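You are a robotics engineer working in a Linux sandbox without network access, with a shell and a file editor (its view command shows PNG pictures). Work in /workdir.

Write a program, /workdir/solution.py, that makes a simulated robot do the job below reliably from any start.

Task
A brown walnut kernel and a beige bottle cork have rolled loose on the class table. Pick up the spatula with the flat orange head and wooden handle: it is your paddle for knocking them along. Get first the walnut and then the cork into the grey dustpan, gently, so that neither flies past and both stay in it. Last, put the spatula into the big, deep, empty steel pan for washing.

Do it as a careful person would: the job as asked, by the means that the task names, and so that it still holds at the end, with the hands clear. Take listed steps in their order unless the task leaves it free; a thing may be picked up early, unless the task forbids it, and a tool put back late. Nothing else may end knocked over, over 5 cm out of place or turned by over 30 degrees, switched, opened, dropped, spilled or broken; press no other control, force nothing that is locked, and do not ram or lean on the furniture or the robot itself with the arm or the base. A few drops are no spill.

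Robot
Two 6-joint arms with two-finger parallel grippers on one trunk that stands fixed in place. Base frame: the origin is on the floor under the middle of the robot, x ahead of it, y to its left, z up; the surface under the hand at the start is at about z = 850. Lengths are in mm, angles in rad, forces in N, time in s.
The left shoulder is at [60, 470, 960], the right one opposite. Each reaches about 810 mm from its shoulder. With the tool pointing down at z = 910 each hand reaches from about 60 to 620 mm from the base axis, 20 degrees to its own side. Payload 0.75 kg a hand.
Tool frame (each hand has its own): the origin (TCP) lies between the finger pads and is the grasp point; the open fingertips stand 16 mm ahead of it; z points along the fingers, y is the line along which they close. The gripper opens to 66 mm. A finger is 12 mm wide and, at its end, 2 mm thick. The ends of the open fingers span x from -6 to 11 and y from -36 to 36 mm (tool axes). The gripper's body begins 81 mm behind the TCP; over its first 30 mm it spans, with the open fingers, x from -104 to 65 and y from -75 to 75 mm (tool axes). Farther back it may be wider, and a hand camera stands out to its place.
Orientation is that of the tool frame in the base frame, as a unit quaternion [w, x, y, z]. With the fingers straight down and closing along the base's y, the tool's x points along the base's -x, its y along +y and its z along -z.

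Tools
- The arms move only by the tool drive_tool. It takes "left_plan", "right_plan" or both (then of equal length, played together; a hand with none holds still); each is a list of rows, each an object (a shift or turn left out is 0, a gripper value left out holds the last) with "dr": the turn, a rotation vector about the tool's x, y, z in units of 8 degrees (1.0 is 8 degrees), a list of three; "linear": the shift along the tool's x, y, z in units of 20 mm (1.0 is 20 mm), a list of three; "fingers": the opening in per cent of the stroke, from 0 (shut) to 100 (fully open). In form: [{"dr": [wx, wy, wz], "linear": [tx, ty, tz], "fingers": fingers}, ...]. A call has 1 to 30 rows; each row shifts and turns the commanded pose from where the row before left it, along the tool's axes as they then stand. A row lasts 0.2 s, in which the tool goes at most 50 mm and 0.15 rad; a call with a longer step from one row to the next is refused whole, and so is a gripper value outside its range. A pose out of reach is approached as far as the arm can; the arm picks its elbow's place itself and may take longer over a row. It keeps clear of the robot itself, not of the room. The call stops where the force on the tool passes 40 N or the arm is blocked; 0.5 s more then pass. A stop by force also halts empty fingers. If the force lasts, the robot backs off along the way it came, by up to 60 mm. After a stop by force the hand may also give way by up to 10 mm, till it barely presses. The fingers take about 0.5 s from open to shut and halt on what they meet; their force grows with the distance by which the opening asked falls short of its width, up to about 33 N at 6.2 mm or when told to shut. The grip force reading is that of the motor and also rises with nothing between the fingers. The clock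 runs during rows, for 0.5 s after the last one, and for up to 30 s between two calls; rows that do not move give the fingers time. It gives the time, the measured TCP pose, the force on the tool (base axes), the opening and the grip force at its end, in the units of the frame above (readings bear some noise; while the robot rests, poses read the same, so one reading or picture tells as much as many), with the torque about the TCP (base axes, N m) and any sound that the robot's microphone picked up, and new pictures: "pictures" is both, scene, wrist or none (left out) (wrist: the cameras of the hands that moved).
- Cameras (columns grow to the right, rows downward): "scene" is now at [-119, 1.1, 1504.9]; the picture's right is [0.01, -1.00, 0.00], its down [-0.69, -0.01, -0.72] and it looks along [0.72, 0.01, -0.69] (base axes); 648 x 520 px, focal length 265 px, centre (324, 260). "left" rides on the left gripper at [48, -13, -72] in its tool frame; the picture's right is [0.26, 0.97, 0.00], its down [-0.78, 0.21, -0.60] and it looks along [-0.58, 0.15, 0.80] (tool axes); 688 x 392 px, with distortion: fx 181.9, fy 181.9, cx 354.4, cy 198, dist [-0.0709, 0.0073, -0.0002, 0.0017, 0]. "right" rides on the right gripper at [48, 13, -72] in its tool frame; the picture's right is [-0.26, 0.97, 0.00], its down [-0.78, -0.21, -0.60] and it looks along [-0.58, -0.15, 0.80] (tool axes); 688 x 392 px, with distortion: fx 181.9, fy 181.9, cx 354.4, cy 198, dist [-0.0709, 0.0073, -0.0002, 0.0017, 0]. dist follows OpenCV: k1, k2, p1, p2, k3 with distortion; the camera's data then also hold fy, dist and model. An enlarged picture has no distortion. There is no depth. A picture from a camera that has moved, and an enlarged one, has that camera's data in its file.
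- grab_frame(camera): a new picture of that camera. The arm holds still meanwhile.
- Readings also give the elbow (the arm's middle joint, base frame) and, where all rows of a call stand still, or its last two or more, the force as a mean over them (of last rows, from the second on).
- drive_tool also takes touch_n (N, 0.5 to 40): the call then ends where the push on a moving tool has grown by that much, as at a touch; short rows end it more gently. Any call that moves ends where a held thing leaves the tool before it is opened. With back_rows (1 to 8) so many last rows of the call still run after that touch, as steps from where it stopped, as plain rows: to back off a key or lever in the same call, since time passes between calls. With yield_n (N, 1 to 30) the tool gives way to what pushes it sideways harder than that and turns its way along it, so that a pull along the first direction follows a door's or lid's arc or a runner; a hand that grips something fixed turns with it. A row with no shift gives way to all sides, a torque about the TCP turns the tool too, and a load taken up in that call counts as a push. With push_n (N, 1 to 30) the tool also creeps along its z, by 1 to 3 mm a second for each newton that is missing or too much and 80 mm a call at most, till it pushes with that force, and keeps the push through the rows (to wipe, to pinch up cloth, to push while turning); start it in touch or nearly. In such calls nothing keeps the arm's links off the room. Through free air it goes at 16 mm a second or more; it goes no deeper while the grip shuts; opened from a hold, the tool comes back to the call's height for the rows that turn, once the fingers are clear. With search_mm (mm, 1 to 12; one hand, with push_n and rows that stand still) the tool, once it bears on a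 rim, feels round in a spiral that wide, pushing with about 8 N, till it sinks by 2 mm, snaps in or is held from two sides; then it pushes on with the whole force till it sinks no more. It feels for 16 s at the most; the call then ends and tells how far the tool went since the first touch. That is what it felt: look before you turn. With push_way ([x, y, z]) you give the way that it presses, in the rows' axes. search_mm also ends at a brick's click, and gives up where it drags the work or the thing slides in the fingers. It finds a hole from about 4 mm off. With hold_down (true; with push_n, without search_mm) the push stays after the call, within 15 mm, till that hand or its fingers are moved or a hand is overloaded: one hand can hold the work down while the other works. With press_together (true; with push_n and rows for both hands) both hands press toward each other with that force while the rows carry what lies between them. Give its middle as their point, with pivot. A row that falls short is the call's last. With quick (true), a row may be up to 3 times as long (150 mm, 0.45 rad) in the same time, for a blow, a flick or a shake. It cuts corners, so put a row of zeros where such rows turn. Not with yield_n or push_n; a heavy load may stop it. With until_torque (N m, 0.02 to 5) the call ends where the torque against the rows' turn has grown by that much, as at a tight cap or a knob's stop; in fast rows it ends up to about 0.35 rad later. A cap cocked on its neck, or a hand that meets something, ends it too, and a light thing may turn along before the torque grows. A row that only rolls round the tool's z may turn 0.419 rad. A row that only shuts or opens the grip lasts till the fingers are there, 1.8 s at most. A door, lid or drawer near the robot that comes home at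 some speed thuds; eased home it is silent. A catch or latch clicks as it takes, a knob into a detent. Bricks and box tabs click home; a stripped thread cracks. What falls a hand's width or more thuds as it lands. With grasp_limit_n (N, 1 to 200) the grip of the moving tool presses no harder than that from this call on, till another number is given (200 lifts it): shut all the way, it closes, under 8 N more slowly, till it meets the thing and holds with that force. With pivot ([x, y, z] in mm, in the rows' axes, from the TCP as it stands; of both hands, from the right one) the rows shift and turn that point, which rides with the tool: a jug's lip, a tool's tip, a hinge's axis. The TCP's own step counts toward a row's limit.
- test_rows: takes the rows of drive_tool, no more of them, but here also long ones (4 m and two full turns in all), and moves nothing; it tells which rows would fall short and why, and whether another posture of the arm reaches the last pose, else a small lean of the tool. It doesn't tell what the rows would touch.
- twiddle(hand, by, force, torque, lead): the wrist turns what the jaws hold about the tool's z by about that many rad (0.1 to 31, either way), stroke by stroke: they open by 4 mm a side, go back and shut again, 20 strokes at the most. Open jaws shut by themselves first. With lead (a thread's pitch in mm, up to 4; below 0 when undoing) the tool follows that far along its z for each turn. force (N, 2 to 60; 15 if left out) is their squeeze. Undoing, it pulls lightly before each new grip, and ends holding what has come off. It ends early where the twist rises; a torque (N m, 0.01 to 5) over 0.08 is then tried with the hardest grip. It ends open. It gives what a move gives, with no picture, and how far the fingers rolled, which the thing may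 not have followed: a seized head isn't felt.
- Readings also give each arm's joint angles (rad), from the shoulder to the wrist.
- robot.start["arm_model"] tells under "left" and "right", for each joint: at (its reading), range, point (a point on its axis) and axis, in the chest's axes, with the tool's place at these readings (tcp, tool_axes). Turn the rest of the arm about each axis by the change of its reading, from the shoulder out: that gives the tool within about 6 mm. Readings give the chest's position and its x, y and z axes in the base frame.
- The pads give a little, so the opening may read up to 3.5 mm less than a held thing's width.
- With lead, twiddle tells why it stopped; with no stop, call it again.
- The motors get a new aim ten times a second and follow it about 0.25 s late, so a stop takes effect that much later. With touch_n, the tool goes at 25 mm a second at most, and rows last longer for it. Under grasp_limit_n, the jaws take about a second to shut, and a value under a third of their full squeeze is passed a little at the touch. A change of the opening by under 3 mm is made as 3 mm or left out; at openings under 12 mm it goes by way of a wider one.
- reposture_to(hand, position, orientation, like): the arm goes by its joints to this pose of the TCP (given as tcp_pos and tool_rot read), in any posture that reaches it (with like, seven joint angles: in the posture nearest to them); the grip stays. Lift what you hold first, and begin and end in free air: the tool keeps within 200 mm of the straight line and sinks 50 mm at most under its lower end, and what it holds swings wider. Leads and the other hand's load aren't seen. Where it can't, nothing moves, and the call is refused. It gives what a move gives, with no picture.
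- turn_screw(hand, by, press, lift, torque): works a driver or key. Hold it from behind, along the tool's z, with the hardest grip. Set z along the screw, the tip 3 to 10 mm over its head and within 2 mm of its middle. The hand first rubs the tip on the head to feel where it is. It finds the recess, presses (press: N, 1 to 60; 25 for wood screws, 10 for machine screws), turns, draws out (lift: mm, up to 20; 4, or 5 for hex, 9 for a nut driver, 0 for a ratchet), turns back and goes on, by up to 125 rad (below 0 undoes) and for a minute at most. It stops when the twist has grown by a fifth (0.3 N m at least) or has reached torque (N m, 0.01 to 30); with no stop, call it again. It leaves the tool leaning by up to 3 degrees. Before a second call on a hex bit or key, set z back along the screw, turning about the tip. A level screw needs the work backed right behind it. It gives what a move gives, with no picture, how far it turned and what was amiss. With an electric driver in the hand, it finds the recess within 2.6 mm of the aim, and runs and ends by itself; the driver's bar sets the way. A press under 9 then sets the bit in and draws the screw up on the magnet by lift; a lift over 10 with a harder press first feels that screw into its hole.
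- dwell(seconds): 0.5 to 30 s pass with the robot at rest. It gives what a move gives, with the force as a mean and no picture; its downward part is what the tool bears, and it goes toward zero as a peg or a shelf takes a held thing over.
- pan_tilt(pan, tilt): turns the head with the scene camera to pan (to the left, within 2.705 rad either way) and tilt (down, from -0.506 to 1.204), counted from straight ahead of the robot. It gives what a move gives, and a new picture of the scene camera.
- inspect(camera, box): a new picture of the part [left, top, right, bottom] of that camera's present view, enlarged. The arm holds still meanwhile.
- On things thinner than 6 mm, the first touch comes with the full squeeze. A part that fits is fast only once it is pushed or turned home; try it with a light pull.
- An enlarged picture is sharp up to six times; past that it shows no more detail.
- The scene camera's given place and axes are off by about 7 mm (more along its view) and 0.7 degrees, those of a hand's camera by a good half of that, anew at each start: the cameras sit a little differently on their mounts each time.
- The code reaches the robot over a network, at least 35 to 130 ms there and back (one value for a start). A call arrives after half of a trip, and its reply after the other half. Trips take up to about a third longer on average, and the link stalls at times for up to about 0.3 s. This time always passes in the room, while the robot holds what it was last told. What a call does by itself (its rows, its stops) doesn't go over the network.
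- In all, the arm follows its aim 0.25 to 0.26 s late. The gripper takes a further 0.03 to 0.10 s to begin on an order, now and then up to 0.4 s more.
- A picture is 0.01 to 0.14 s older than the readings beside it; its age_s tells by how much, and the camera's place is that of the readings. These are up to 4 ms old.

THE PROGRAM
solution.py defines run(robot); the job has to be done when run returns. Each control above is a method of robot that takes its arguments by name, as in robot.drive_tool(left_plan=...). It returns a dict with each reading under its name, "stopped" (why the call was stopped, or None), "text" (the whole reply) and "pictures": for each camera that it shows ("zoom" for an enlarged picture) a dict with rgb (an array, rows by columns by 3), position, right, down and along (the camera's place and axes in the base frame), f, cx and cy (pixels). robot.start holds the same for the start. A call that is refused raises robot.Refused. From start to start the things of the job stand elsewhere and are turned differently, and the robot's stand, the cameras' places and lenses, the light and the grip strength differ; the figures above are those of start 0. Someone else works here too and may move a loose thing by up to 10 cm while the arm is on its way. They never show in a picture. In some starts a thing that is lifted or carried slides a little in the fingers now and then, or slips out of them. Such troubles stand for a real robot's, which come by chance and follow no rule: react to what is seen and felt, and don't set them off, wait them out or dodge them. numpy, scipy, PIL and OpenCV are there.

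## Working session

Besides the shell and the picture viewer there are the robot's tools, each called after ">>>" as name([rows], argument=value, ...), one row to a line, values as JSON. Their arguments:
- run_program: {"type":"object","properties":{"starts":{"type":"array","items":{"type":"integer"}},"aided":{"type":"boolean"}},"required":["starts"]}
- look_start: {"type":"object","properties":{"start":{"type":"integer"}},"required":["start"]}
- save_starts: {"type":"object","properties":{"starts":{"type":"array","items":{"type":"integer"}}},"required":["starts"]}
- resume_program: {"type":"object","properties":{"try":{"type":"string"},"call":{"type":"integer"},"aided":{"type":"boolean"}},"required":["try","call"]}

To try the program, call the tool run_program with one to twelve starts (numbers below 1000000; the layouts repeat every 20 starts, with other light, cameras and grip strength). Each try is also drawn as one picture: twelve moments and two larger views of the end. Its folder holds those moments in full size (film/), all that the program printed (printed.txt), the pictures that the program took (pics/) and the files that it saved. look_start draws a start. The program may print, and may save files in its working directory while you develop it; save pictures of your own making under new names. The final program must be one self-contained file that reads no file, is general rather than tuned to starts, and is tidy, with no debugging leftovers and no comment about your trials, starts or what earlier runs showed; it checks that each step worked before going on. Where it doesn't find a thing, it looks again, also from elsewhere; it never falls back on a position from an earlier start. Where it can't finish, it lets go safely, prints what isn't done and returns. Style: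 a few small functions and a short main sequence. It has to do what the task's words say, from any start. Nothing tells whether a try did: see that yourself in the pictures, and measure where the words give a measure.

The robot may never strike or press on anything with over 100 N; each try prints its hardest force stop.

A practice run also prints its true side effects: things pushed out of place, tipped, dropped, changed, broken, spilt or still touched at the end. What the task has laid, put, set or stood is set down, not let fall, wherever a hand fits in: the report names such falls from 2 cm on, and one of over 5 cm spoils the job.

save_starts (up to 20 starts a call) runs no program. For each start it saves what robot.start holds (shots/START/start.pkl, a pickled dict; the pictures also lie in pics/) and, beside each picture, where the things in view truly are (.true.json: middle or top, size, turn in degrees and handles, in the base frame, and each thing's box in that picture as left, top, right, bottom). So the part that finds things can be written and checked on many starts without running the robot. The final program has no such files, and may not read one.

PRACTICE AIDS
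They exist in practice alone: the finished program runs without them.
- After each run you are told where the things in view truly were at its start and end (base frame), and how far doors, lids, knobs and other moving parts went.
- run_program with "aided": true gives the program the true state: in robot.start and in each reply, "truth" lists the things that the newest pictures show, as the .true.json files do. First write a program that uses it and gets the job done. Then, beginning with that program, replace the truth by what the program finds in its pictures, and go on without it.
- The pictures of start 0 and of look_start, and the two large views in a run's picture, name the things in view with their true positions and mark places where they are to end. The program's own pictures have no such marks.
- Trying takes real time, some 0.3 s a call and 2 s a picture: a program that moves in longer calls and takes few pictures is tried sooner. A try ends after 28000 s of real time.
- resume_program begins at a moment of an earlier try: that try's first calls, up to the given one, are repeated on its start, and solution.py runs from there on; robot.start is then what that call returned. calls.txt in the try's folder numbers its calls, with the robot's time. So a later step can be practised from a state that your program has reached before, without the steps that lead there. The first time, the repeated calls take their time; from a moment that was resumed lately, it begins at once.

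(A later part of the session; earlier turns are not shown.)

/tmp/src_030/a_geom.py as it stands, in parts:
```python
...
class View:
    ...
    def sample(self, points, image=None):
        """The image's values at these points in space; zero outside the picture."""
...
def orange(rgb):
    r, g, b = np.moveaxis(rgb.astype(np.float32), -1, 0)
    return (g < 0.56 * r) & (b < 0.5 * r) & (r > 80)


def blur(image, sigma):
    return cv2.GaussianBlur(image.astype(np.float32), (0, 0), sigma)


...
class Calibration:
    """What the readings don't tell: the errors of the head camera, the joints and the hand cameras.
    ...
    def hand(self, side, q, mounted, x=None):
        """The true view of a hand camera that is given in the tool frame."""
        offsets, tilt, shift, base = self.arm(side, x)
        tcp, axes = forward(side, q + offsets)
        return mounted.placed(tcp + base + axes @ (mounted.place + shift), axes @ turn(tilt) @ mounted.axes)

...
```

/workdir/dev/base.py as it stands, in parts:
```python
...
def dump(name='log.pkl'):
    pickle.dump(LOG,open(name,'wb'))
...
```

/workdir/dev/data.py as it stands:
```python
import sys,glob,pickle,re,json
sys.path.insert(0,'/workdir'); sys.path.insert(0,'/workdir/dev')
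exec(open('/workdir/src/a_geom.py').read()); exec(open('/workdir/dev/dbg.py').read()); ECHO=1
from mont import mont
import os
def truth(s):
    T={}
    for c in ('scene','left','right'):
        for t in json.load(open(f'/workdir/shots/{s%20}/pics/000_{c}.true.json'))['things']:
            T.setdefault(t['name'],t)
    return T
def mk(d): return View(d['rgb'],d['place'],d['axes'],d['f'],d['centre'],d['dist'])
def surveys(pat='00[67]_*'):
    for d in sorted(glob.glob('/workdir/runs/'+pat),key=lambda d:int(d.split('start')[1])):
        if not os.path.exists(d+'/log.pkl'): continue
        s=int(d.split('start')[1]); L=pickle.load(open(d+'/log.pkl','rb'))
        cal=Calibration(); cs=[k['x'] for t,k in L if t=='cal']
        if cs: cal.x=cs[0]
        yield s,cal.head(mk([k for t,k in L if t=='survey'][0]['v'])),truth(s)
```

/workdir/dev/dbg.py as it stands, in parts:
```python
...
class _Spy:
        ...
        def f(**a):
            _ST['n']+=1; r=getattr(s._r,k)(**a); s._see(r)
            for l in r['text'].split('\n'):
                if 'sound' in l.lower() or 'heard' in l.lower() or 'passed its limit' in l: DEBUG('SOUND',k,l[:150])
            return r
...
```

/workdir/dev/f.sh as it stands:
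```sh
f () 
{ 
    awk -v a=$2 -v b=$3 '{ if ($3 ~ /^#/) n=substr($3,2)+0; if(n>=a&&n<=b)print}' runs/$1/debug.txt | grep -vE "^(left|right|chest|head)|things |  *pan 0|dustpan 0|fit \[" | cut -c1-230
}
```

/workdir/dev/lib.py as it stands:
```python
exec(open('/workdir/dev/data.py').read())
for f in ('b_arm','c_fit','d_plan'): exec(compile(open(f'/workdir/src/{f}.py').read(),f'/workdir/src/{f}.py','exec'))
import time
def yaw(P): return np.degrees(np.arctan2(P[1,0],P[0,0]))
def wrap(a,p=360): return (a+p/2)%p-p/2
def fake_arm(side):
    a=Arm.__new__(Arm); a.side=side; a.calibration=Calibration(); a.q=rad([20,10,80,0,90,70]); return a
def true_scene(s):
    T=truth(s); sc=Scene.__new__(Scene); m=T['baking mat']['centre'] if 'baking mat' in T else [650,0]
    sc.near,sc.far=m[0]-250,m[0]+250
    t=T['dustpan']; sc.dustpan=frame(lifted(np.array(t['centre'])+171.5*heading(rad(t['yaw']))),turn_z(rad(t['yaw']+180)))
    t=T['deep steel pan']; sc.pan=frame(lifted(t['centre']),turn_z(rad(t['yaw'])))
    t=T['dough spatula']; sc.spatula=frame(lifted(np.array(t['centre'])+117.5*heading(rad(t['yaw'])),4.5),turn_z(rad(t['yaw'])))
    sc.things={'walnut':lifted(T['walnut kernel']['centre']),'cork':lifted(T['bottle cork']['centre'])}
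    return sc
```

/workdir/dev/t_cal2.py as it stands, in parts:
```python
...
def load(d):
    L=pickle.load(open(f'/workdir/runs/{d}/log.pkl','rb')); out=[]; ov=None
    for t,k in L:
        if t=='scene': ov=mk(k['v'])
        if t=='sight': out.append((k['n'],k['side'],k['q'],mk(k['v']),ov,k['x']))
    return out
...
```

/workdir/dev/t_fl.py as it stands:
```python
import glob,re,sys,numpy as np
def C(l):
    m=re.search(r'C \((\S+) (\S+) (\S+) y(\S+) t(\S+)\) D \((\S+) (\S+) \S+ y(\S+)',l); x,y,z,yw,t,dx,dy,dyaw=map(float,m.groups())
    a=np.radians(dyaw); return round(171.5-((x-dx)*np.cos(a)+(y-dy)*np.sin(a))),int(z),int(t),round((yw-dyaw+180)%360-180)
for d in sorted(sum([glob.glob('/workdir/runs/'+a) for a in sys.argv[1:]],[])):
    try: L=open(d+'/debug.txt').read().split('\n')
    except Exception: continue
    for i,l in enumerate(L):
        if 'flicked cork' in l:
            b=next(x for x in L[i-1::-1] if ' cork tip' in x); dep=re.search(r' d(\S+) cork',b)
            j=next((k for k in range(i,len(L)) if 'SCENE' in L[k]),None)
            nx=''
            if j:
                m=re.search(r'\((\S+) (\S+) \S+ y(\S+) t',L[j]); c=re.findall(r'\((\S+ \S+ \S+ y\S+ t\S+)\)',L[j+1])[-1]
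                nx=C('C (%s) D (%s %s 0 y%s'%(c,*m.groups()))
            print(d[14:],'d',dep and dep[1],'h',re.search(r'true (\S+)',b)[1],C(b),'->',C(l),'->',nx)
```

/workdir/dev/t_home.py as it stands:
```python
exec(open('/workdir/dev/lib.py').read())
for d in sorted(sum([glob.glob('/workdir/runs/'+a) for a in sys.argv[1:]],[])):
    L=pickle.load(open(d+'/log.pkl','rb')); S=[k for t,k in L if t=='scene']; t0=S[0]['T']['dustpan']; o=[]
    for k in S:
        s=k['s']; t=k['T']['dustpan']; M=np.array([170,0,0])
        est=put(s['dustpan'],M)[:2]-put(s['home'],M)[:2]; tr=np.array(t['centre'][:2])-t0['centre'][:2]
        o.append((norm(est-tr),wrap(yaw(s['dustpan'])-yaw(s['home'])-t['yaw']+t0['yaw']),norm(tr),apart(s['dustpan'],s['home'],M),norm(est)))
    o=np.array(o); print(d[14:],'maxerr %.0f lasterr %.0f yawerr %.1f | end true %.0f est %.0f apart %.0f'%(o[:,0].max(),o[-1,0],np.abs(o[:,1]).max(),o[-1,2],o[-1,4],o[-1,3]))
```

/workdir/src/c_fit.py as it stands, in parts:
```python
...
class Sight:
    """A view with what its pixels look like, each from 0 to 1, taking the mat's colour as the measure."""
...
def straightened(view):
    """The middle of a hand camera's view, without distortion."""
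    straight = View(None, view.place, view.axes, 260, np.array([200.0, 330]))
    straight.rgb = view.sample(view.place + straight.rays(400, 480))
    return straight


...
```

>>> run_program(starts=[405,402,425,428,421,423,426,429,431,432,434,439], aided=true)

```text
start 405: the program ran to its end; ended at 1006 s after 581 calls; force stops 0; side effects: none; picture: runs/032_start405/film.png
truly, at the start (base frame, mm): dough spatula middle [406.0, -46.0, 856.0], turned 0.0 degrees; walnut kernel middle [417.0, 34.0, 855.0], turned 156.0 degrees; dustpan middle [607.0, 274.0, 883.0], turned -1.0 degrees; bottle cork middle [529.0, 40.0, 865.0], turned 131.0 degrees; deep steel pan middle [648.0, -330.0, 901.0], turned -167.0 degrees; baking mat middle [600.0, 53.0, 851.0], its own corners [[350.0, 398.0, 851.0], [350.0, -292.0, 851.0], [850.0, -292.0, 851.0], [850.0, 398.0, 851.0]], 100% lying open
truly, at the end (base frame, mm): dough spatula middle [643.0, -335.0, 860.0], turned 45.0 degrees; walnut kernel middle [637.0, 198.0, 860.0], turned 72.0 degrees; dustpan middle [607.0, 273.0, 883.0], turned -1.0 degrees; bottle cork middle [657.0, 169.0, 867.0], turned -113.0 degrees; deep steel pan middle [648.0, -331.0, 901.0], turned -167.0 degrees; lidded tub lid middle [620.0, -700.0, 916.0], turned -180.0 degrees; lidded tub middle [620.0, -700.0, 884.0], turned -180.0 degrees; baking mat middle [605.0, -655.0, 851.0], its own corners [[355.0, -315.0, 851.0], [355.0, -995.0, 851.0], [855.0, -995.0, 851.0], [854.0, -315.0, 851.0]], 100% lying open; lidded tub lid middle [630.0, 780.0, 916.0], turned -177.0 degrees; lidded tub middle [630.0, 780.0, 884.0], turned -177.0 degrees; baking mat middle [615.0, 813.0, 851.0], its own corners [[368.0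, 1170.0, 851.0], [362.0, 460.0, 851.0], [862.0, 456.0, 851.0], [868.0, 1166.0, 851.0]], 100% lying open

start 402: the program ran to its end; ended at 730 s after 417 calls; force stops 0; side effects: none; picture: runs/032_start402/film.png
truly, at the start (base frame, mm): dough spatula middle [298.0, -167.0, 856.0], turned 93.0 degrees; walnut kernel middle [412.0, 136.0, 855.0], turned -169.0 degrees; dustpan middle [538.0, 290.0, 883.0], turned 180.0 degrees; bottle cork middle [482.0, 121.0, 865.0], turned -91.0 degrees; deep steel pan middle [565.0, -310.0, 901.0], turned -79.0 degrees; baking mat middle [500.0, 53.0, 851.0], its own corners [[250.0, 398.0, 851.0], [250.0, -292.0, 851.0], [749.0, -290.0, 851.0], [750.0, 398.0, 851.0]], 100% lying open
truly, at the end (base frame, mm): dough spatula middle [559.0, -303.0, 860.0], turned -48.0 degrees; dustpan middle [556.0, 295.0, 883.0], turned -175.0 degrees; bottle cork middle [495.0, 259.0, 867.0], turned -84.0 degrees; deep steel pan middle [562.0, -310.0, 901.0], turned -79.0 degrees; lidded tub lid middle [520.0, -700.0, 916.0], turned -180.0 degrees; lidded tub middle [520.0, -700.0, 884.0], turned -180.0 degrees; baking mat middle [505.0, -655.0, 851.0], its own corners [[255.0, -315.0, 851.0], [255.0, -995.0, 851.0], [755.0, -995.0, 851.0], [755.0, -315.0, 851.0]], 100% lying open; lidded tub lid middle [530.0, 780.0, 916.0], turned -177.0 degrees; lidded tub middle [530.0, 780.0, 884.0], turned -177.0 degrees; baking mat middle [515.0, 813.0, 851.0], its own corners [[269.0, 1170.0, 851.0], [262.0, 460.0, 851.0], [762.0, 456.0, 851.0], [769.0, 1165.0, 851.0]], 100% lying open

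start 425: the program ran to its end; ended at 898 s after 542 calls; force stops 0; side effects: none; picture: runs/032_start425/film.png
truly, at the start (base frame, mm): dough spatula middle [406.0, -47.0, 856.0], turned 0.0 degrees; walnut kernel middle [417.0, 34.0, 855.0], turned 156.0 degrees; dustpan middle [607.0, 274.0, 883.0], turned -1.0 degrees; bottle cork middle [529.0, 40.0, 865.0], turned 131.0 degrees; deep steel pan middle [648.0, -331.0, 901.0], turned -167.0 degrees; baking mat middle [600.0, 53.0, 851.0], its own corners [[350.0, 398.0, 851.0], [350.0, -292.0, 851.0], [850.0, -292.0, 851.0], [850.0, 398.0, 851.0]], 100% lying open
truly, at the end (base frame, mm): dough spatula middle [639.0, -330.0, 860.0], turned -18.0 degrees; walnut kernel middle [671.0, 175.0, 864.0], turned 84.0 degrees; dustpan middle [602.0, 270.0, 883.0], turned -1.0 degrees; bottle cork middle [658.0, 204.0, 867.0], turned 89.0 degrees; deep steel pan middle [646.0, -329.0, 901.0], turned -167.0 degrees; lidded tub lid middle [620.0, -700.0, 916.0], turned -180.0 degrees; lidded tub middle [620.0, -700.0, 884.0], turned -180.0 degrees; baking mat middle [605.0, -655.0, 851.0], its own corners [[355.0, -315.0, 851.0], [355.0, -995.0, 851.0], [855.0, -995.0, 851.0], [854.0, -315.0, 851.0]], 100% lying open; lidded tub lid middle [630.0, 780.0, 916.0], turned -177.0 degrees; lidded tub middle [630.0, 780.0, 884.0], turned -177.0 degrees; baking mat middle [615.0, 813.0, 851.0], its own corners [[369.0, 1170.0, 851.0], [362.0, 460.0, 851.0], [862.0, 455.0, 851.0], [869.0, 1165.0, 851.0]], 100% lying open

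start 428: the program ran to its end; ended at 784 s after 475 calls; force stops 0; side effects: none; picture: runs/032_start428/film.png
truly, at the start (base frame, mm): dough spatula middle [484.0, -30.0, 856.0], turned 152.0 degrees; walnut kernel middle [567.0, 173.0, 856.0], turned -123.0 degrees; dustpan middle [533.0, 352.0, 883.0], turned -1.0 degrees; bottle cork middle [558.0, 80.0, 865.0], turned 28.0 degrees; deep steel pan middle [654.0, -313.0, 901.0], turned 177.0 degrees
truly, at the end (base frame, mm): dough spatula middle [646.0, -313.0, 860.0], turned 28.0 degrees; walnut kernel middle [610.0, 269.0, 860.0], turned -93.0 degrees; dustpan middle [534.0, 349.0, 883.0], turned -1.0 degrees; bottle cork middle [581.0, 329.0, 867.0], turned 141.0 degrees; deep steel pan middle [653.0, -313.0, 901.0], turned 177.0 degrees; lidded tub lid middle [670.0, -650.0, 916.0], turned -180.0 degrees; lidded tub middle [670.0, -650.0, 884.0], turned -180.0 degrees; baking mat middle [655.0, -605.0, 851.0], its own corners [[405.0, -265.0, 851.0], [405.0, -945.0, 851.0], [905.0, -945.0, 851.0], [905.0, -265.0, 851.0]], 100% lying open; lidded tub lid middle [680.0, 830.0, 916.0], turned -177.0 degrees

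start 421: the program ran to its end; ended at 556 s after 316 calls; force stops 0; side effects: none; picture: runs/032_start421/film.png
truly, at the start (base frame, mm): dough spatula middle [341.0, -27.0, 856.0], turned -175.0 degrees; walnut kernel middle [359.0, 110.0, 855.0], turned -174.0 degrees; dustpan middle [537.0, 290.0, 883.0], turned 180.0 degrees; bottle cork middle [450.0, 80.0, 865.0], turned -180.0 degrees; deep steel pan middle [500.0, -250.0, 901.0], turned -90.0 degrees; baking mat middle [500.0, 53.0, 851.0], its own corners [[250.0, 398.0, 851.0], [250.0, -292.0, 851.0], [750.0, -292.0, 851.0], [750.0, 398.0, 851.0]], 100% lying open
truly, at the end (base frame, mm): dough spatula middle [498.0, -244.0, 860.0], turned -59.0 degrees; dustpan middle [542.0, 289.0, 883.0], turned -178.0 degrees; bottle cork middle [475.0, 240.0, 867.0], turned 55.0 degrees; deep steel pan middle [500.0, -250.0, 901.0], turned -90.0 degrees; lidded tub lid middle [520.0, -700.0, 916.0], turned -180.0 degrees; lidded tub middle [520.0, -700.0, 884.0], turned -180.0 degrees; baking mat middle [505.0, -655.0, 851.0], its own corners [[255.0, -315.0, 851.0], [255.0, -995.0, 851.0], [755.0, -995.0, 851.0], [755.0, -315.0, 851.0]], 100% lying open; lidded tub lid middle [530.0, 780.0, 916.0], turned -177.0 degrees; lidded tub middle [530.0, 780.0, 884.0], turned -177.0 degrees; baking mat middle [515.0, 813.0, 851.0], its own corners [[268.0, 1170.0, 851.0], [262.0, 460.0, 851.0], [762.0, 456.0, 851.0], [768.0, 1166.0, 851.0]], 100% lying open; baking spit middle [805.0, 708.0, 882.0], turned -90.0 degrees

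start 423: the program ran to its end; ended at 532 s after 339 calls; force stops 0; side effects: none; picture: runs/032_start423/film.png
truly, at the start (base frame, mm): dough spatula middle [302.0, -183.0, 856.0], turned -96.0 degrees; walnut kernel middle [339.0, 77.0, 856.0], turned 165.0 degrees; dustpan middle [588.0, 190.0, 883.0], turned 180.0 degrees; bottle cork middle [456.0, 5.0, 865.0], turned 75.0 degrees; deep steel pan middle [522.0, -263.0, 901.0], turned -157.0 degrees; baking mat middle [550.0, -47.0, 851.0], its own corners [[300.0, 298.0, 851.0], [300.0, -392.0, 851.0], [800.0, -392.0, 851.0], [800.0, 297.0, 851.0]], 100% lying open
truly, at the end (base frame, mm): dough spatula middle [512.0, -260.0, 860.0], turned -8.0 degrees; walnut kernel middle [524.0, 132.0, 861.0], turned 76.0 degrees; dustpan middle [601.0, 191.0, 883.0], turned -180.0 degrees; bottle cork middle [522.0, 185.0, 867.0], turned 105.0 degrees; deep steel pan middle [522.0, -262.0, 901.0], turned -157.0 degrees; lidded tub lid middle [580.0, 680.0, 916.0], turned -177.0 degrees; lidded tub middle [580.0, 680.0, 884.0], turned -177.0 degrees; lidded tub lid middle [570.0, -800.0, 916.0], turned -180.0 degrees; baking mat middle [565.0, 713.0, 851.0], its own corners [[319.0, 1070.0, 851.0], [312.0, 360.0, 851.0], [812.0, 356.0, 851.0], [819.0, 1065.0, 851.0]], 100% lying open; baking mat middle [555.0, -755.0, 851.0], its own corners [[305.0, -415.0, 851.0], [305.0, -1095.0, 851.0], [805.0, -1095.0, 851.0], [805.0, -415.0, 851.0]], 100% lying open; lidded tub middle [570.0, -800.0, 884.0], turned -180.0 degrees

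start 426: the program ran to its end; ended at 572 s after 335 calls; force stops 0; side effects: none; picture: runs/032_start426/film.png
truly, at the start (base frame, mm): dough spatula middle [301.0, -16.0, 856.0], turned -112.0 degrees; walnut kernel middle [371.0, 174.0, 856.0], turned -38.0 degrees; dustpan middle [502.0, 367.0, 883.0], turned 176.0 degrees; bottle cork middle [531.0, 161.0, 865.0], turned -114.0 degrees; deep steel pan middle [592.0, -244.0, 901.0], turned -83.0 degrees; baking mat middle [500.0, 103.0, 851.0], its own corners [[250.0, 448.0, 851.0], [250.0, -242.0, 851.0], [750.0, -242.0, 851.0], [750.0, 448.0, 851.0]], 100% lying open; lidded tub lid middle [520.0, -650.0, 916.0], turned -180.0 degrees; baking mat middle [505.0, -605.0, 851.0], its own corners [[255.0, -265.0, 851.0], [255.0, -945.0, 851.0], [755.0, -945.0, 851.0], [755.0, -265.0, 851.0]], 100% lying open; lidded tub middle [520.0, -650.0, 884.0], turned -180.0 degrees
truly, at the end (base frame, mm): dough spatula middle [590.0, -251.0, 860.0], turned 65.0 degrees; walnut kernel middle [422.0, 295.0, 861.0], turned -47.0 degrees; dustpan middle [504.0, 361.0, 883.0], turned 173.0 degrees; bottle cork middle [434.0, 337.0, 867.0], turned -55.0 degrees; deep steel pan middle [591.0, -244.0, 901.0], turned -83.0 degrees; lidded tub lid middle [520.0, -650.0, 916.0], turned -180.0 degrees; lidded tub middle [520.0, -650.0, 884.0], turned -180.0 degrees; baking mat middle [505.0, -605.0, 851.0], its own corners [[255.0, -265.0, 851.0], [255.0, -945.0, 851.0], [755.0, -945.0, 851.0], [755.0, -265.0, 851.0]], 100% lying open; lidded tub lid middle [530.0, 830.0, 916.0], turned -177.0 degrees; lidded tub middle [530.0, 830.0, 884.0], turned -177.0 degrees; baking mat middle [515.0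, 863.0, 851.0], its own corners [[268.0, 1220.0, 851.0], [262.0, 510.0, 851.0], [762.0, 506.0, 851.0], [768.0, 1216.0, 851.0]], 100% lying open; baking spit middle [805.0, 758.0, 882.0], turned -90.0 degrees

start 429: the program ran to its end; ended at 473 s after 291 calls; force stops 1, the hardest at 40 N; side effects: none; picture: runs/032_start429/film.png
truly, at the start (base frame, mm): dough spatula middle [342.0, -80.0, 856.0], turned -85.0 degrees; walnut kernel middle [338.0, 161.0, 855.0], turned -19.0 degrees; dustpan middle [547.0, 357.0, 883.0], turned -179.0 degrees; bottle cork middle [330.0, 75.0, 865.0], turned 96.0 degrees; deep steel pan middle [523.0, -310.0, 901.0], turned -97.0 degrees; baking mat middle [500.0, 103.0, 851.0], its own corners [[250.0, 448.0, 851.0], [250.0, -242.0, 851.0], [750.0, -242.0, 851.0], [750.0, 448.0, 851.0]], 100% lying open
truly, at the end (base frame, mm): dough spatula middle [523.0, -303.0, 860.0], turned -65.0 degrees; dustpan middle [551.0, 358.0, 883.0], turned -178.0 degrees; bottle cork middle [481.0, 317.0, 867.0], turned 96.0 degrees; deep steel pan middle [523.0, -310.0, 901.0], turned -96.0 degrees; lidded tub lid middle [520.0, -650.0, 916.0], turned -180.0 degrees; lidded tub middle [520.0, -650.0, 884.0], turned -180.0 degrees; baking mat middle [505.0, -605.0, 851.0], its own corners [[255.0, -265.0, 851.0], [255.0, -945.0, 851.0], [755.0, -945.0, 851.0], [755.0, -265.0, 851.0]], 100% lying open; lidded tub lid middle [530.0, 830.0, 916.0], turned -177.0 degrees; lidded tub middle [530.0, 830.0, 884.0], turned -177.0 degrees; baking mat middle [515.0, 863.0, 851.0], its own corners [[268.0, 1220.0, 851.0], [262.0, 510.0, 851.0], [762.0, 506.0, 851.0], [768.0, 1216.0, 851.0]], 100% lying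 open

start 431: the program ran to its end; ended at 662 s after 394 calls; force stops 0; side effects: none; picture: runs/032_start431/film.png
truly, at the start (base frame, mm): dough spatula middle [394.0, -113.0, 856.0], turned 3.0 degrees; walnut kernel middle [319.0, -33.0, 855.0], turned -95.0 degrees; dustpan middle [588.0, 190.0, 883.0], turned 180.0 degrees; bottle cork middle [456.0, 19.0, 865.0], turned -80.0 degrees; deep steel pan middle [547.0, -458.0, 901.0], turned -136.0 degrees; baking mat middle [550.0, -47.0, 851.0], its own corners [[300.0, 298.0, 851.0], [300.0, -392.0, 851.0], [800.0, -392.0, 851.0], [800.0, 297.0, 851.0]], 100% lying open
truly, at the end (base frame, mm): dough spatula middle [548.0, -471.0, 860.0], turned 75.0 degrees; walnut kernel middle [515.0, 114.0, 861.0], turned -95.0 degrees; dustpan middle [588.0, 184.0, 883.0], turned 179.0 degrees; bottle cork middle [523.0, 150.0, 867.0], turned -87.0 degrees; deep steel pan middle [547.0, -463.0, 901.0], turned -136.0 degrees; lidded tub lid middle [580.0, 680.0, 916.0], turned -177.0 degrees; lidded tub middle [580.0, 680.0, 884.0], turned -177.0 degrees; lidded tub lid middle [569.0, -798.0, 916.0], turned -180.0 degrees; baking mat middle [565.0, 713.0, 851.0], its own corners [[319.0, 1070.0, 851.0], [312.0, 360.0, 851.0], [812.0, 356.0, 851.0], [819.0, 1065.0, 851.0]], 100% lying open; baking mat middle [554.0, -753.0, 851.0], its own corners [[304.0, -414.0, 851.0], [305.0, -1093.0, 851.0], [804.0, -1093.0, 851.0], [804.0, -413.0, 851.0]], 100% lying open; lidded tub middle [569.0, -798.0, 884.0], turned -180.0 degrees

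start 432: the program ran to its end; ended at 558 s after 326 calls; force stops 0; side effects: none; picture: runs/032_start432/film.png
truly, at the start (base frame, mm): dough spatula middle [319.0, -65.0, 856.0], turned -79.0 degrees; walnut kernel middle [338.0, 184.0, 856.0], turned -31.0 degrees; dustpan middle [588.0, 290.0, 883.0], turned 180.0 degrees; bottle cork middle [618.0, 87.0, 865.0], turned -174.0 degrees; deep steel pan middle [627.0, -317.0, 901.0], turned -66.0 degrees; baking mat middle [550.0, 53.0, 851.0], its own corners [[300.0, 398.0, 851.0], [300.0, -292.0, 851.0], [800.0, -292.0, 851.0], [800.0, 398.0, 851.0]], 100% lying open
truly, at the end (base frame, mm): dough spatula middle [616.0, -318.0, 860.0], turned -34.0 degrees; walnut kernel middle [521.0, 214.0, 861.0], turned -45.0 degrees; dustpan middle [593.0, 288.0, 883.0], turned 179.0 degrees; bottle cork middle [535.0, 263.0, 867.0], turned -52.0 degrees; deep steel pan middle [625.0, -318.0, 901.0], turned -65.0 degrees; lidded tub lid middle [570.0, -700.0, 916.0], turned -180.0 degrees; lidded tub middle [570.0, -700.0, 884.0], turned -180.0 degrees; baking mat middle [555.0, -655.0, 851.0], its own corners [[305.0, -315.0, 851.0], [305.0, -995.0, 851.0], [805.0, -995.0, 851.0], [805.0, -315.0, 851.0]], 100% lying open; lidded tub lid middle [580.0, 780.0, 916.0], turned -177.0 degrees; lidded tub middle [580.0, 780.0, 884.0], turned -177.0 degrees; baking mat middle [565.0, 813.0, 851.0], its own corners [[318.0, 1170.0, 851.0], [312.0, 460.0, 851.0], [812.0, 456.0, 851.0], [818.0, 1166.0, 851.0]], 100% lying open

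start 434: the program ran to its end; ended at 769 s after 425 calls; force stops 0; side effects: none; picture: runs/032_start434/film.png
truly, at the start (base frame, mm): dough spatula middle [401.0, -11.0, 856.0], turned 180.0 degrees; walnut kernel middle [513.0, 133.0, 856.0], turned 72.0 degrees; dustpan middle [587.0, 290.0, 883.0], turned 180.0 degrees; bottle cork middle [572.0, 26.0, 865.0], turned -91.0 degrees; deep steel pan middle [519.0, -313.0, 901.0], turned 178.0 degrees; baking mat middle [550.0, 53.0, 851.0], its own corners [[300.0, 398.0, 851.0], [300.0, -292.0, 851.0], [800.0, -292.0, 851.0], [800.0, 398.0, 851.0]], 100% lying open
truly, at the end (base frame, mm): dough spatula middle [514.0, -312.0, 860.0], turned 29.0 degrees; walnut kernel middle [533.0, 216.0, 861.0], turned 135.0 degrees; dustpan middle [604.0, 300.0, 883.0], turned -174.0 degrees; bottle cork middle [540.0, 257.0, 867.0], turned -81.0 degrees; deep steel pan middle [519.0, -313.0, 901.0], turned 178.0 degrees; lidded tub lid middle [570.0, -700.0, 916.0], turned -180.0 degrees; lidded tub middle [570.0, -700.0, 884.0], turned -180.0 degrees; baking mat middle [555.0, -655.0, 851.0], its own corners [[305.0, -315.0, 851.0], [305.0, -995.0, 851.0], [805.0, -995.0, 851.0], [805.0, -315.0, 851.0]], 100% lying open; lidded tub lid middle [580.0, 780.0, 916.0], turned -177.0 degrees; lidded tub middle [580.0, 780.0, 884.0], turned -177.0 degrees; baking mat middle [565.0, 813.0, 851.0], its own corners [[318.0, 1170.0, 851.0], [312.0, 460.0, 851.0], [812.0, 456.0, 851.0], [818.0, 1166.0, 851.0]], 100% lying open

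start 439: the program ran to its end; ended at 801 s after 442 calls; force stops 0; side effects: none; picture: runs/032_start439/film.png
truly, at the start (base frame, mm): dough spatula middle [441.0, -127.0, 856.0], turned -175.0 degrees; walnut kernel middle [459.0, 10.0, 855.0], turned -174.0 degrees; dustpan middle [637.0, 190.0, 883.0], turned 180.0 degrees; bottle cork middle [550.0, -20.0, 865.0], turned -180.0 degrees; deep steel pan middle [600.0, -350.0, 901.0], turned -90.0 degrees
truly, at the end (base frame, mm): dough spatula middle [597.0, -353.0, 860.0], turned 59.0 degrees; walnut kernel middle [573.0, 103.0, 860.0], turned 85.0 degrees; dustpan middle [647.0, 191.0, 883.0], turned -177.0 degrees; bottle cork middle [582.0, 145.0, 867.0], turned -46.0 degrees; deep steel pan middle [599.0, -351.0, 901.0], turned -89.0 degrees; lidded tub lid middle [630.0, 680.0, 916.0], turned -177.0 degrees; lidded tub middle [630.0, 680.0, 884.0], turned -177.0 degrees; lidded tub lid middle [620.0, -800.0, 916.0], turned -180.0 degrees; baking mat middle [615.0, 713.0, 851.0], its own corners [[369.0, 1070.0, 851.0], [362.0, 360.0, 851.0], [862.0, 355.0, 851.0], [869.0, 1065.0, 851.0]], 100% lying open; baking mat middle [605.0, -755.0, 851.0], its own corners [[355.0, -415.0, 851.0], [355.0, -1095.0, 851.0], [855.0, -1095.0, 851.0], [855.0, -415.0, 851.0]], 100% lying open; lidded tub middle [620.0, -800.0, 884.0], turned -180.0 degrees
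```

```bash
cd /workdir; cp -r src /tmp/src_032; for d in runs/032_*; do echo $d $(grep -E "walnut (\[|None)" $d/debug.txt | tail -1 | grep -oE "in dp \[[^]]*\]" | tr '\n' ' ') $(grep -E "TROUBLE|SOUND" $d/debug.txt | cut -c11-70 | tr '\n' ';'); done; python3 dev/t_fl.py '032*'; python3 dev/t_home.py '032*'; grep -h -B5 " slid " runs/032_*/debug.txt | grep -E "touch| slid " | sed -E 's/W \(.*D/D/' | cut -c11-70 | tr '\n' ';'
```

```text
runs/032_start402 in dp [ 99.7 -73.5] in dp [105.1 -28.2] #36 TROUBLE the right arm was stopped;#295 TROUBLE the left arm was stopped;#373 TROUBLE the spatula isn't where it was;#379 TROUBLE the spatula isn't where it was;
runs/032_start405 in dp [138.6 76.9] in dp [113.5 101.2] #488 TROUBLE the right arm was stopped;#546 TROUBLE the right arm was stopped;
runs/032_start421 in dp [ 94.4 -94. ] in dp [100.1 -44. ]
runs/032_start423 in dp [ 93.6 -56.4] in dp [90.2 -3. ]
runs/032_start425 in dp [99.2 86.4] in dp [110.4 63.5]
runs/032_start426 in dp [ 99.1 -71.4] in dp [102.2 -28.3]
runs/032_start428 in dp [90.3 77.3] in dp [124.4 19. ]
runs/032_start429 in dp [107. -68.] in dp [ 97.1 -35.7] #269 SOUND drive_tool stopped in row 1 (right hand): the for;#270 TROUBLE the right arm was stopped;
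runs/032_start431 in dp [ 97.3 -69.9] in dp [103.8 -32.9] #36 TROUBLE the right arm was stopped;#273 TROUBLE the left arm was stopped;#359 TROUBLE the right arm was stopped;
runs/032_start432 in dp [102.9 -73.8] in dp [111.9 -24.7]
runs/032_start434 in dp [ 91. -72.8] in dp [101.1 -33.3] #40 TROUBLE the right arm was stopped;
runs/032_start439 in dp [ 91. -83.6] in dp [100.5 -39.7] #62 TROUBLE the left arm was stopped;#365 TROUBLE the right arm was stopped;#406 TROUBLE the right arm was stopped;
032_start402 d -15 h 8 (-13, 14, 1, 78) -> (12, 14, 87, 89) -> (12, 14, 87, 89)
032_start405 d -14 h 9 (-12, 16, 6, 100) -> (-1, 19, 43, 100) -> (12, 14, 87, 97)
032_start421 d -24 h 6 (-12, 15, 0, 8) -> (9, 13, 87, -62) -> (9, 14, 87, -61)
032_start423 d -6 h 8 (-12, 16, 3, -156) -> (12, 14, 87, -93) -> (14, 14, 87, -93)
032_start425 d -24 h 10 (-11, 16, 5, 117) -> (10, 14, 87, 102) -> (10, 14, 87, 102)
032_start426 d -24 h 5 (-12, 16, 2, 5) -> (9, 14, 87, 73) -> (9, 14, 87, 73)
032_start429 d -22 h 6 (-12, 15, 0, -118) -> (11, 14, 87, -93) -> (11, 14, 87, -93)
032_start431 d -16 h 6 (-12, 16, 2, 44) -> (8, 13, 87, 68) -> (8, 13, 87, 68)
032_start432 d -24 h 7 (-13, 15, 2, 5) -> (10, 14, 87, 64) -> (10, 14, 87, 63)
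032_start434 d -24 h 6 (-12, 16, 3, 44) -> (8, 13, 87, 73) -> (8, 13, 87, 73)
032_start439 d -30 h 5 (-12, 15, 1, 8) -> (8, 14, 87, 73) -> (8, 14, 87, 73)
032_start402 maxerr 7 lasterr 7 yawerr 0.4 | end true 19 est 21 apart 21
032_start405 maxerr 3 lasterr 3 yawerr 0.5 | end true 1 est 2 apart 2
032_start421 maxerr 4 lasterr 4 yawerr 0.7 | end true 5 est 6 apart 6
032_start423 maxerr 4 lasterr 2 yawerr 0.4 | end true 13 est 13 apart 13
032_start425 maxerr 5 lasterr 5 yawerr 0.5 | end true 6 est 2 apart 2
032_start426 maxerr 6 lasterr 4 yawerr 0.8 | end true 6 est 10 apart 10
032_start428 maxerr 4 lasterr 2 yawerr 0.6 | end true 3 est 2 apart 2
032_start429 maxerr 7 lasterr 6 yawerr 1.0 | end true 4 est 8 apart 8
032_start431 maxerr 3 lasterr 2 yawerr 0.5 | end true 6 est 8 apart 8
032_start432 maxerr 3 lasterr 2 yawerr 0.9 | end true 5 est 6 apart 6
032_start434 maxerr 5 lasterr 5 yawerr 0.6 | end true 20 est 23 apart 23
032_start439 maxerr 4 lasterr 3 yawerr 1.2 | end true 10 est 13 apart 13
#54 touch 20 20.34;#55 touch 14 14.17;#56 touch 9 10.4;#57 touch 3.5 4.2;#57     slid 2.7 D (405 279 32 y-1 t0);#466 touch 20 17.38;#467 touch 14 13.55;#468 touch 9 10.29;#469 touch 3.5 1.68;#469     slid 2.5 D (606 272 33 y-1 t0);#50 touch 20 20.73;#51 touch 14 14.33;#52 touch 9 8.95;#53 touch 3.5 3.88;#53     slid 2.7 D (408 274 35 y-1 t1);#507 touch 20 16.66;#508 touch 14 12.17;#509 touch 9 8.26;#510 touch 3.5 3.07;#510     slid 2.7 D (602 269 34 y-1 t1);#44 touch 20 20.0;#45 touch 14 14.22;#46 touch 9 9.23;#47 touch 3.5 4.25;#47     slid 2.6 D (453 348 35 y-1 t1);#379 touch 20 18.2;#380 touch 14 12.57;#381 touch 9 8.11;#382 touch 3.5 2.83;#382     slid 2.6 D (532 348 34 y-1 t1);
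```

```bash
cd /workdir && . dev/f.sh; f 032_start429 245 291 | grep -vE "things|dustpan 0|pan 0|walnut" | cut -c1-190; f 032_start402 355 392 | grep -vE "things|dustpan 0|pan 0|walnut" | cut -c1-200; ls runs/032_start402/dv_3*
```

```text
1562  399 #247 SCENE dp [556.6 356.3] 2 (552 360 32 y-179 t0) pan [ 530.6 -308.4] -96 (523 -310 50 y-97 t0) sp (array([439.6,   1.3]), 16) (430 1 5 y15 t0)
1562  399 #247 travel right [55. 44. 49.  1. 88. 38.] 0.22
1580  408 #249 sight right 113 119 0.7
1584  408 #250 bared [0.0, 0.0, 0.0, 0.0]
1584  408 #250 take 1.0 0.0 [-3.7  0.1  0. ] 3.81
1607  414 #254 gripped 15.2 22.7 [ 0.4  0.2 -1.1] tilt 0.0
1616  415 #255 travel right [-14.  16.  50.   0. 114.  76.] 0.5
1636  421 #257 seat fit 0.22 [ 1.5  0.4 -0.8] -0.7 match 1.0
1636  421 #257 seat angle 89.8 pad [-191.5   -0.4    1.8] gap 15.0
1645  421 #259 SCENE dp [556.5 355.8] 2 (551 358 32 y-178 t0) pan [ 531.2 -307.4] -96 (523 -310 50 y-97 t0) sp None (458 -639 285 y-93 t0)
1645  421 #259 pan ease [1. 0. 1. 1.]
1645  421 #259 travel right [27. 28. 62.  0. 91. 90.] 0.26
1666  430 #261 sight right 27 31 1.1
1670  430 #262 bared [0.0, 0.0, 0.0, 0.0]
1695  439 #269 SOUND drive_tool stopped in row 1 (right hand): the force on the tool passed its limit at 40 N (the readings are from after the stop); the commanded pose is now the me
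1695  439 #269 STOP clock: 439.1
stops so far: 1, the hardest at 40 N
stopped in row 1 (right hand): the force on the tool passed its limit at 40 N (the readings are from after the stop); the commanded pose is now the measured one
1698  440 #270 TROUBLE the right arm was stopped
1698  440 #270 travel right [-14.  16.  50.   0. 114.  76.] 0.74
1714  445 #272 seat fit 0.45 [ 0.8  0.4 -0. ] -0.53 match 1.0
1714  445 #272 seat angle 89.6 pad [-190.8   -0.4    1. ] gap 15.0
1721  445 #274 SCENE dp [556.2 355.1] 2 (551 358 32 y-178 t0) pan [ 529.5 -307.7] -96 (522 -310 50 y-96 t0) sp None (460 -639 293 y-93 t1)
1721  445 #274 pan ease [1. 0. 1. 1.]
1721  445 #274 travel right [27. 28. 62.  0. 91. 90.] 0.26
1743  453 #276 sight right 28 31 0.3
1746  453 #277 bared [0.0, 0.0, 0.0, 0.0]
1766  461 #284     release tip [ 577.3 -409.8] low 8.8 true 9 cerr [ 5.  -0.1 -1. ] W (487 284 10 y-39 t38) C (481 317 16 y96 t97) D (551 358 32 y-178 t0)
1777  466 #286 pan ease [1. 0. 1. 1.]
1777  466 #286 travel right [27. 28. 62.  0. 91. 90.] 0.05
1782  467 #288 sight right 28 32 0.2
1782  467 #288 in pan [109.3  79.3   4.5]
1782  467 #288 travel right [-14.  16.  50.   0. 114.  76.] 0.15
1797  473 #291 SCENE dp [556.2 354.9] 2 (551 358 32 y-178 t0) pan [ 529.7 -307.8] -96 (523 -310 50 y-96 t0) sp None (523 -303 9 y-65 t0)
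1797  473 #291 END real 1797
2411  635 #355 bared [0.0, 0.0, 0.0, 0.0]
2440  644 #365     release tip [521.9  90.5] low -25.1 true -1 cerr [-6.9  1.9 -8.7] W (490 213 9 y106 t18) C (495 259 16 y-84 t97) D (556 295 32 y-175 t0)
2447  647 #367 travel left [-14.  16.  50.   0. 114.  76.] 0.21
2459  652 #370 SCENE dp [548.9 296.1] 5 (556 295 32 y-175 t0) pan [ 557.1 -303.2] -79 (565 -309 50 y-79 t0) sp (array([421.3,  33. ]), 30) (427 29 5 y30 t0)
2459  652 #370 travel right [56. 46. 45.  1. 88. 26.] 0.22
2472  659 #372 sight right 107 119 1.1
2474  659 #373 bared [0.0, 0.0, 0.0, 0.0]
2474  659 #373 take 0.1 0.0 [-0.7  2.8  0. ] 1.57
2474  659 #373 TROUBLE the spatula isn't where it was
2474  659 #373 travel right [-14.  16.  50.   0. 114.  76.] 0.22
2487  666 #376 SCENE dp [548.9 296.5] 5 (556 295 32 y-175 t0) pan [ 557.6 -302.9] -79 (565 -309 50 y-79 t0) sp (array([421.5,  33.3]), 30) (427 29 5 y30 t0)
2487  666 #376 travel right [56. 46. 45.  1. 88. 26.] 0.22
2500  673 #378 sight right 115 127 0.3
2503  673 #379 bared [0.0, 0.0, 0.0, 0.0]
2503  673 #379 take 0.08 0.0 [-0.6  2.2  0. ] 1.35
2503  673 #379 TROUBLE the spatula isn't where it was
2503  673 #379 travel right [-14.  16.  50.   0. 114.  76.] 0.22
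2516  679 #382 SCENE dp [548.9 296.6] 5 (556 295 32 y-175 t0) pan [ 557.7 -302.7] -79 (565 -309 50 y-79 t0) sp (array([421.8,  33.4]), 30) (427 29 5 y30 t0)
2516  679 #382 travel right [56. 46. 45.  1. 88. 26.] 0.22
2529  686 #384 sight right 101 113 0.5
2532  686 #385 bared [0.0, 0.0, 0.0, 0.0]
2532  686 #385 take 1.0 0.0 [-0.3  1.3  0. ] 0.82
runs/032_start402/dv_301_take.png
runs/032_start402/dv_373_take.png
runs/032_start402/dv_379_take.png
runs/032_start402/dv_385_take.png
```

```bash
cd /workdir && grep -A14 "#269 STOP" runs/032_start429/debug.txt | grep ^right | cut -c1-120; cat > /tmp/a.py <<'E'
exec(open('/workdir/dev/lib.py').read())
L=pickle.load(open('runs/032_start402/log.pkl','rb')); ims=[]
for t,k in L:
    if t=='view_take' and k['n'] in(373,385):
        S=Sight(mk(k['v'])); ims.append(np.hstack([cv2.imread('runs/032_start402/dv_%d_take.png'%k['n']),np.dstack([S.brown*255]*3).astype(np.uint8)]))
        H=k['solids'][0]; a,b=H[H[:,0].argmin()],H[H[:,0].argmax()]
        c=H.mean(0); u=np.linalg.svd(H-c)[2][0]; P=c+np.outer(np.arange(-70,71,20),u); print(k['n'],S.view.sample(P).tolist(),np.median(S.view.rgb[orange(S.view.rgb)],0))
        rgb=blur(S.view.rgb,0.7); mat=orange(S.view.rgb); lit = (rgb[..., 0] > 0.35 * np.median(rgb[mat, 0])) & (rgb.max(-1) < 245); greys = rgb[lit & (np.ptp(rgb, axis=-1) < 0.3 * rgb.max(-1))]; print(len(greys),np.median(greys/greys[:,:1],0).round(2).tolist())
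cv2.imwrite('/tmp/v.png',np.hstack(ims))
E
python3 /tmp/a.py
```

```text
right_tcp_pos: [497.4, -243.6, 879.5]
right_tool_rot: [-0.005, 0.519, 0.855, -0.003]
right_contact_force: [-12.0, -5.3, -2.8]
right_wrist_torque: [0.24, -0.32, -0.01]
right_finger_gap: 15.0
right_grip_force: 23.1
373 [[196, 147, 90], [213, 167, 111], [211, 165, 110], [196, 148, 94], [218, 173, 121], [198, 152, 103], [213, 169, 125], [221, 182, 141]] [223. 101.  62.]
503 [1.0, 0.7099999785423279, 0.7099999785423279]
385 [[223, 167, 102], [243, 190, 128], [245, 191, 130], [227, 171, 111], [253, 201, 143], [229, 175, 121], [250, 200, 150], [255, 212, 166]] [254. 117.  72.]
36 [1.0, 0.7099999785423279, 0.7099999785423279]
```

View /tmp/v.png

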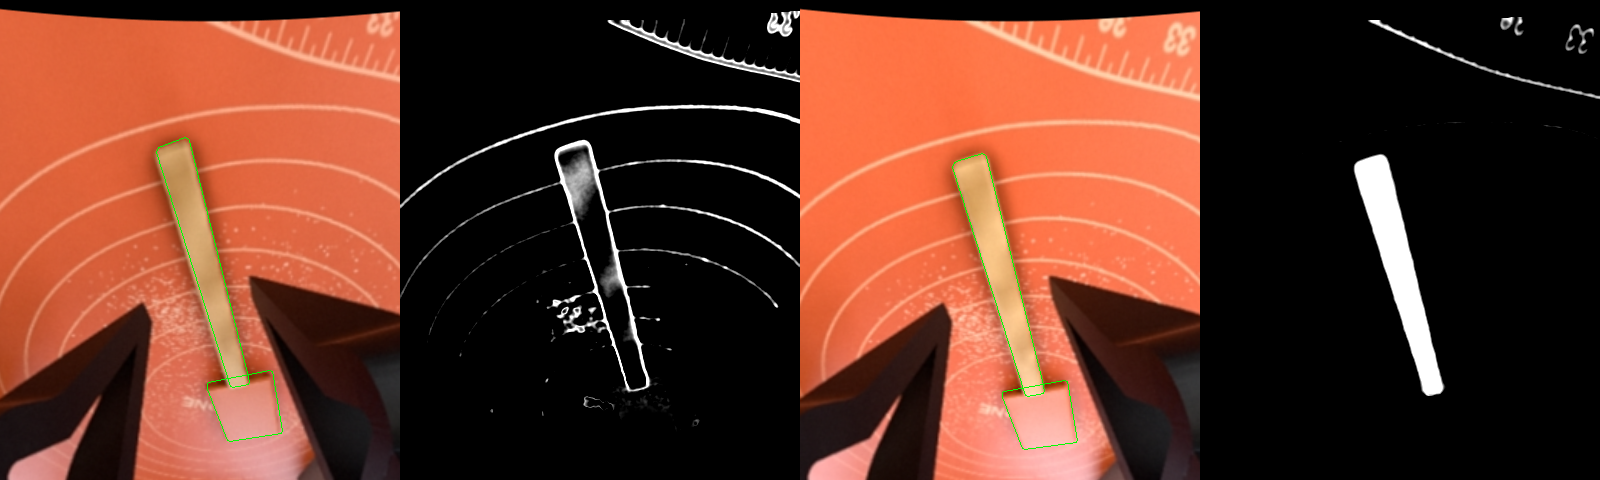

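```bash
cd /workdir && cat > dev/t_wb2.py <<'E'
exec(open('/workdir/dev/lib.py').read())
from multiprocessing import Pool
cv2.setNumThreads(1)
def wb(im,thr,prior):
    rgb=blur(im,0.7); mat=orange(im); lit=(rgb[...,0]>0.35*np.median(rgb[mat,0]))&(rgb.max(-1)<245); g=rgb[lit&(np.ptp(rgb,axis=-1)<thr*rgb.max(-1))]
    return np.r_[len(g),np.median(np.vstack([g/g[:,:1],np.ones((prior,3))]),0)[1:]]
def one(d):
    try: L=pickle.load(open(d+'/log.pkl','rb'))
    except Exception: return []
    R=[]
    for t,k in L:
        if t in('sight','rest'):
            c=Calibration(); c.x=k['x']; im=straightened(c.hand(k['side'],k['q'],mk(k['v']))).rgb; cam=k['side']
        elif t=='scene': im=k['v']['rgb']; cam='head'
        else: continue
        m=np.median(im[orange(im)],0)
        R.append((d[14:],cam,t,k['n'],wb(im,0.3,300),wb(im,0.22,300),m))
    return R
R=sum(Pool(2).map(one,sorted(glob.glob('/workdir/runs/02[89]_*')+glob.glob('/workdir/runs/03[02]_*'))),[])
pickle.dump(R,open('/tmp/wb.pkl','wb'))
E
python3 dev/t_wb2.py; cat > /tmp/a.py <<'E'
import pickle,numpy as np,collections
np.set_printoptions(precision=2,suppress=True,linewidth=170)
R=pickle.load(open('/tmp/wb.pkl','rb')); G=collections.defaultdict(list)
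for r in R: G[r[0],r[1]].append(r)
for cam in('head','left','right'):
    M=np.array([np.median([r[4] for r in g if r[4][0]>5000],0) for k,g in G.items() if k[1]==cam]); print(cam,M.min(0),M.max(0))
bad=[]
for k,g in G.items():
    ref=np.median([r[4] for r in g if r[4][0]>5000],0)
    for r in g: bad.append((abs(r[4]-ref)[1:].max(),abs(r[5]-ref)[1:].max(),k,r[2],r[3],r[4],r[5],ref[1:]))
print(len(bad),np.percentile([b[0] for b in bad],[50,90,95,99]),np.percentile([b[1] for b in bad],[50,90,95,99]))
for b in sorted(bad,key=lambda b:-b[0])[:14]: print('%.2f %.2f'%b[:2],*b[2:])
print()
for b in sorted(bad,key=lambda b:-b[1])[:8]: print('%.2f %.2f'%b[:2],*b[2:])
E
python3 /tmp/a.py
```

```text
head [142696.        0.88      0.78] [231948.5       1.02      1.05]
left [15401.       0.87     0.77] [42339.       1.03     1.05]
right [5851.      0.78    0.72] [61832.5      1.03     1.05]
2679 [0.01 0.05 0.07 0.11] [0.01 0.06 0.08 0.15]
0.28 0.28 ('028_start334', 'right') sight 40 [0. 1. 1.] [0. 1. 1.] [0.78 0.72]
0.28 0.28 ('028_start334', 'right') rest 333 [134.   1.   1.] [45.  1.  1.] [0.78 0.72]
0.23 0.10 ('032_start402', 'right') sight 378 [595.     0.71   0.72] [0. 1. 1.] [0.95 0.9 ]
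0.23 0.10 ('032_start402', 'right') sight 372 [503.     0.72   0.72] [0. 1. 1.] [0.95 0.9 ]
0.22 0.28 ('028_start334', 'right') sight 324 [388.     1.     0.87] [297.   1.   1.] [0.78 0.72]
0.20 0.03 ('030_start417', 'right') sight 352 [4212.      0.75    0.77] [776.     0.95   0.9 ] [0.96 0.93]
0.20 0.20 ('029_start353', 'right') sight 434 [0. 1. 1.] [0. 1. 1.] [0.89 0.8 ]
0.19 0.19 ('032_start434', 'right') sight 45 [0. 1. 1.] [0. 1. 1.] [0.88 0.81]
0.19 0.19 ('032_start434', 'right') sight 53 [70.  1.  1.] [0. 1. 1.] [0.88 0.81]
0.18 0.19 ('032_start434', 'left') sight 70 [7726.      0.95    0.98] [6599.      0.96    1.  ] [0.88 0.81]
0.17 0.17 ('032_start439', 'right') sight 381 [0. 1. 1.] [0. 1. 1.] [0.92 0.83]
0.15 0.08 ('032_start426', 'left') sight 286 [7452.      0.86    0.81] [4163.      0.9     0.89] [0.97 0.97]
0.15 0.02 ('032_start432', 'left') sight 282 [8694.      0.87    0.84] [4090.      0.96    0.98] [0.98 1.  ]
0.14 0.14 ('028_start329', 'right') sight 295 [3. 1. 1.] [0. 1. 1.] [0.93 0.86]

0.01 0.28 ('029_start348', 'right') sight 308 [6532.      0.81    0.71] [42.  1.  1.] [0.81 0.72]
0.03 0.28 ('029_start348', 'right') sight 310 [1162.      0.84    0.74] [103.   1.   1.] [0.81 0.72]
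0.01 0.28 ('029_start348', 'right') sight 327 [7762.      0.81    0.71] [77.  1.  1.] [0.81 0.72]
0.03 0.28 ('029_start348', 'right') sight 329 [1335.      0.84    0.74] [142.   1.   1.] [0.81 0.72]
0.01 0.28 ('029_start348', 'right') sight 346 [7735.      0.81    0.71] [78.  1.  1.] [0.81 0.72]
0.03 0.28 ('029_start348', 'right') sight 348 [1051.      0.84    0.75] [110.   1.   1.] [0.81 0.72]
0.00 0.28 ('029_start348', 'right') sight 365 [6000.      0.81    0.72] [48.  1.  1.] [0.81 0.72]
0.03 0.28 ('029_start348', 'right') sight 367 [1112.      0.84    0.75] [114.   1.   1.] [0.81 0.72]
```

```bash
cd /workdir && ls runs/032_start402/pics | head -8; cat > /tmp/a.py <<'E'
exec(open('/workdir/dev/t_wb2.py').read().split('def one')[0])
import collections
np.set_printoptions(precision=2,suppress=True,linewidth=170)
R=pickle.load(open('/tmp/wb.pkl','rb')); G=collections.defaultdict(list)
for r in R: G[r[0],r[1]].append(r)
o=[]
for k,g in G.items():
    if k[1]=='head': continue
    ref=np.median([r[4] for r in g if r[4][0]>5000],0); f=sorted(glob.glob(f'runs/{k[0]}/pics/*_{k[1]}.png'))[0]
    e=wb(cv2.imread(f)[...,::-1].copy(),0.3,300); tour=np.median([r[4] for r in g[:3]],0)
    o.append((abs(e-ref)[1:].max(),abs(tour-ref)[1:].max(),k,f[-12:],e,tour,ref))
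print(np.percentile([b[0] for b in o],[50,90,100]),np.percentile([b[1] for b in o],[50,90,100]))
for b in sorted(o,key=lambda b:-b[0])[:8]: print('%.2f %.2f'%b[:2],*b[2:])
E
python3 /tmp/a.py
```

```text
000_left.json
000_left.png
000_right.json
000_right.png
000_scene.json
000_scene.png
001_scene.json
001_scene.png
[0.01 0.02 0.07] [0.01 0.03 0.06]
0.07 0.01 ('028_start334', 'right') 00_right.png [16776.       0.8      0.79] [2447.      0.78    0.73] [5851.      0.78    0.72]
0.03 0.00 ('030_start418', 'right') 00_right.png [59869.       0.96     0.92] [51919.       0.94     0.89] [61832.5      0.94     0.89]
0.03 0.02 ('030_start400', 'right') 00_right.png [71484.       0.96     0.94] [39600.       0.95     0.93] [39600.       0.94     0.91]
0.03 0.02 ('032_start428', 'left') 000_left.png [68954.       1.03     1.02] [39442.       1.04     1.03] [39442.       1.03     1.05]
0.03 0.01 ('030_start344', 'left') 000_left.png [52131.       0.95     0.9 ] [44104.       0.95     0.92] [35112.       0.95     0.93]
0.02 0.01 ('029_start344', 'left') 000_left.png [52131.       0.95     0.9 ] [44047.       0.95     0.92] [23150.       0.95     0.93]
0.02 0.01 ('028_start327', 'left') 000_left.png [60242.       0.96     0.88] [44150.       0.97     0.92] [29326.       0.96     0.91]
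0.02 0.01 ('029_start353', 'right') 00_right.png [54833.       0.91     0.82] [37138.       0.88     0.8 ] [37138.       0.89     0.8 ]
```

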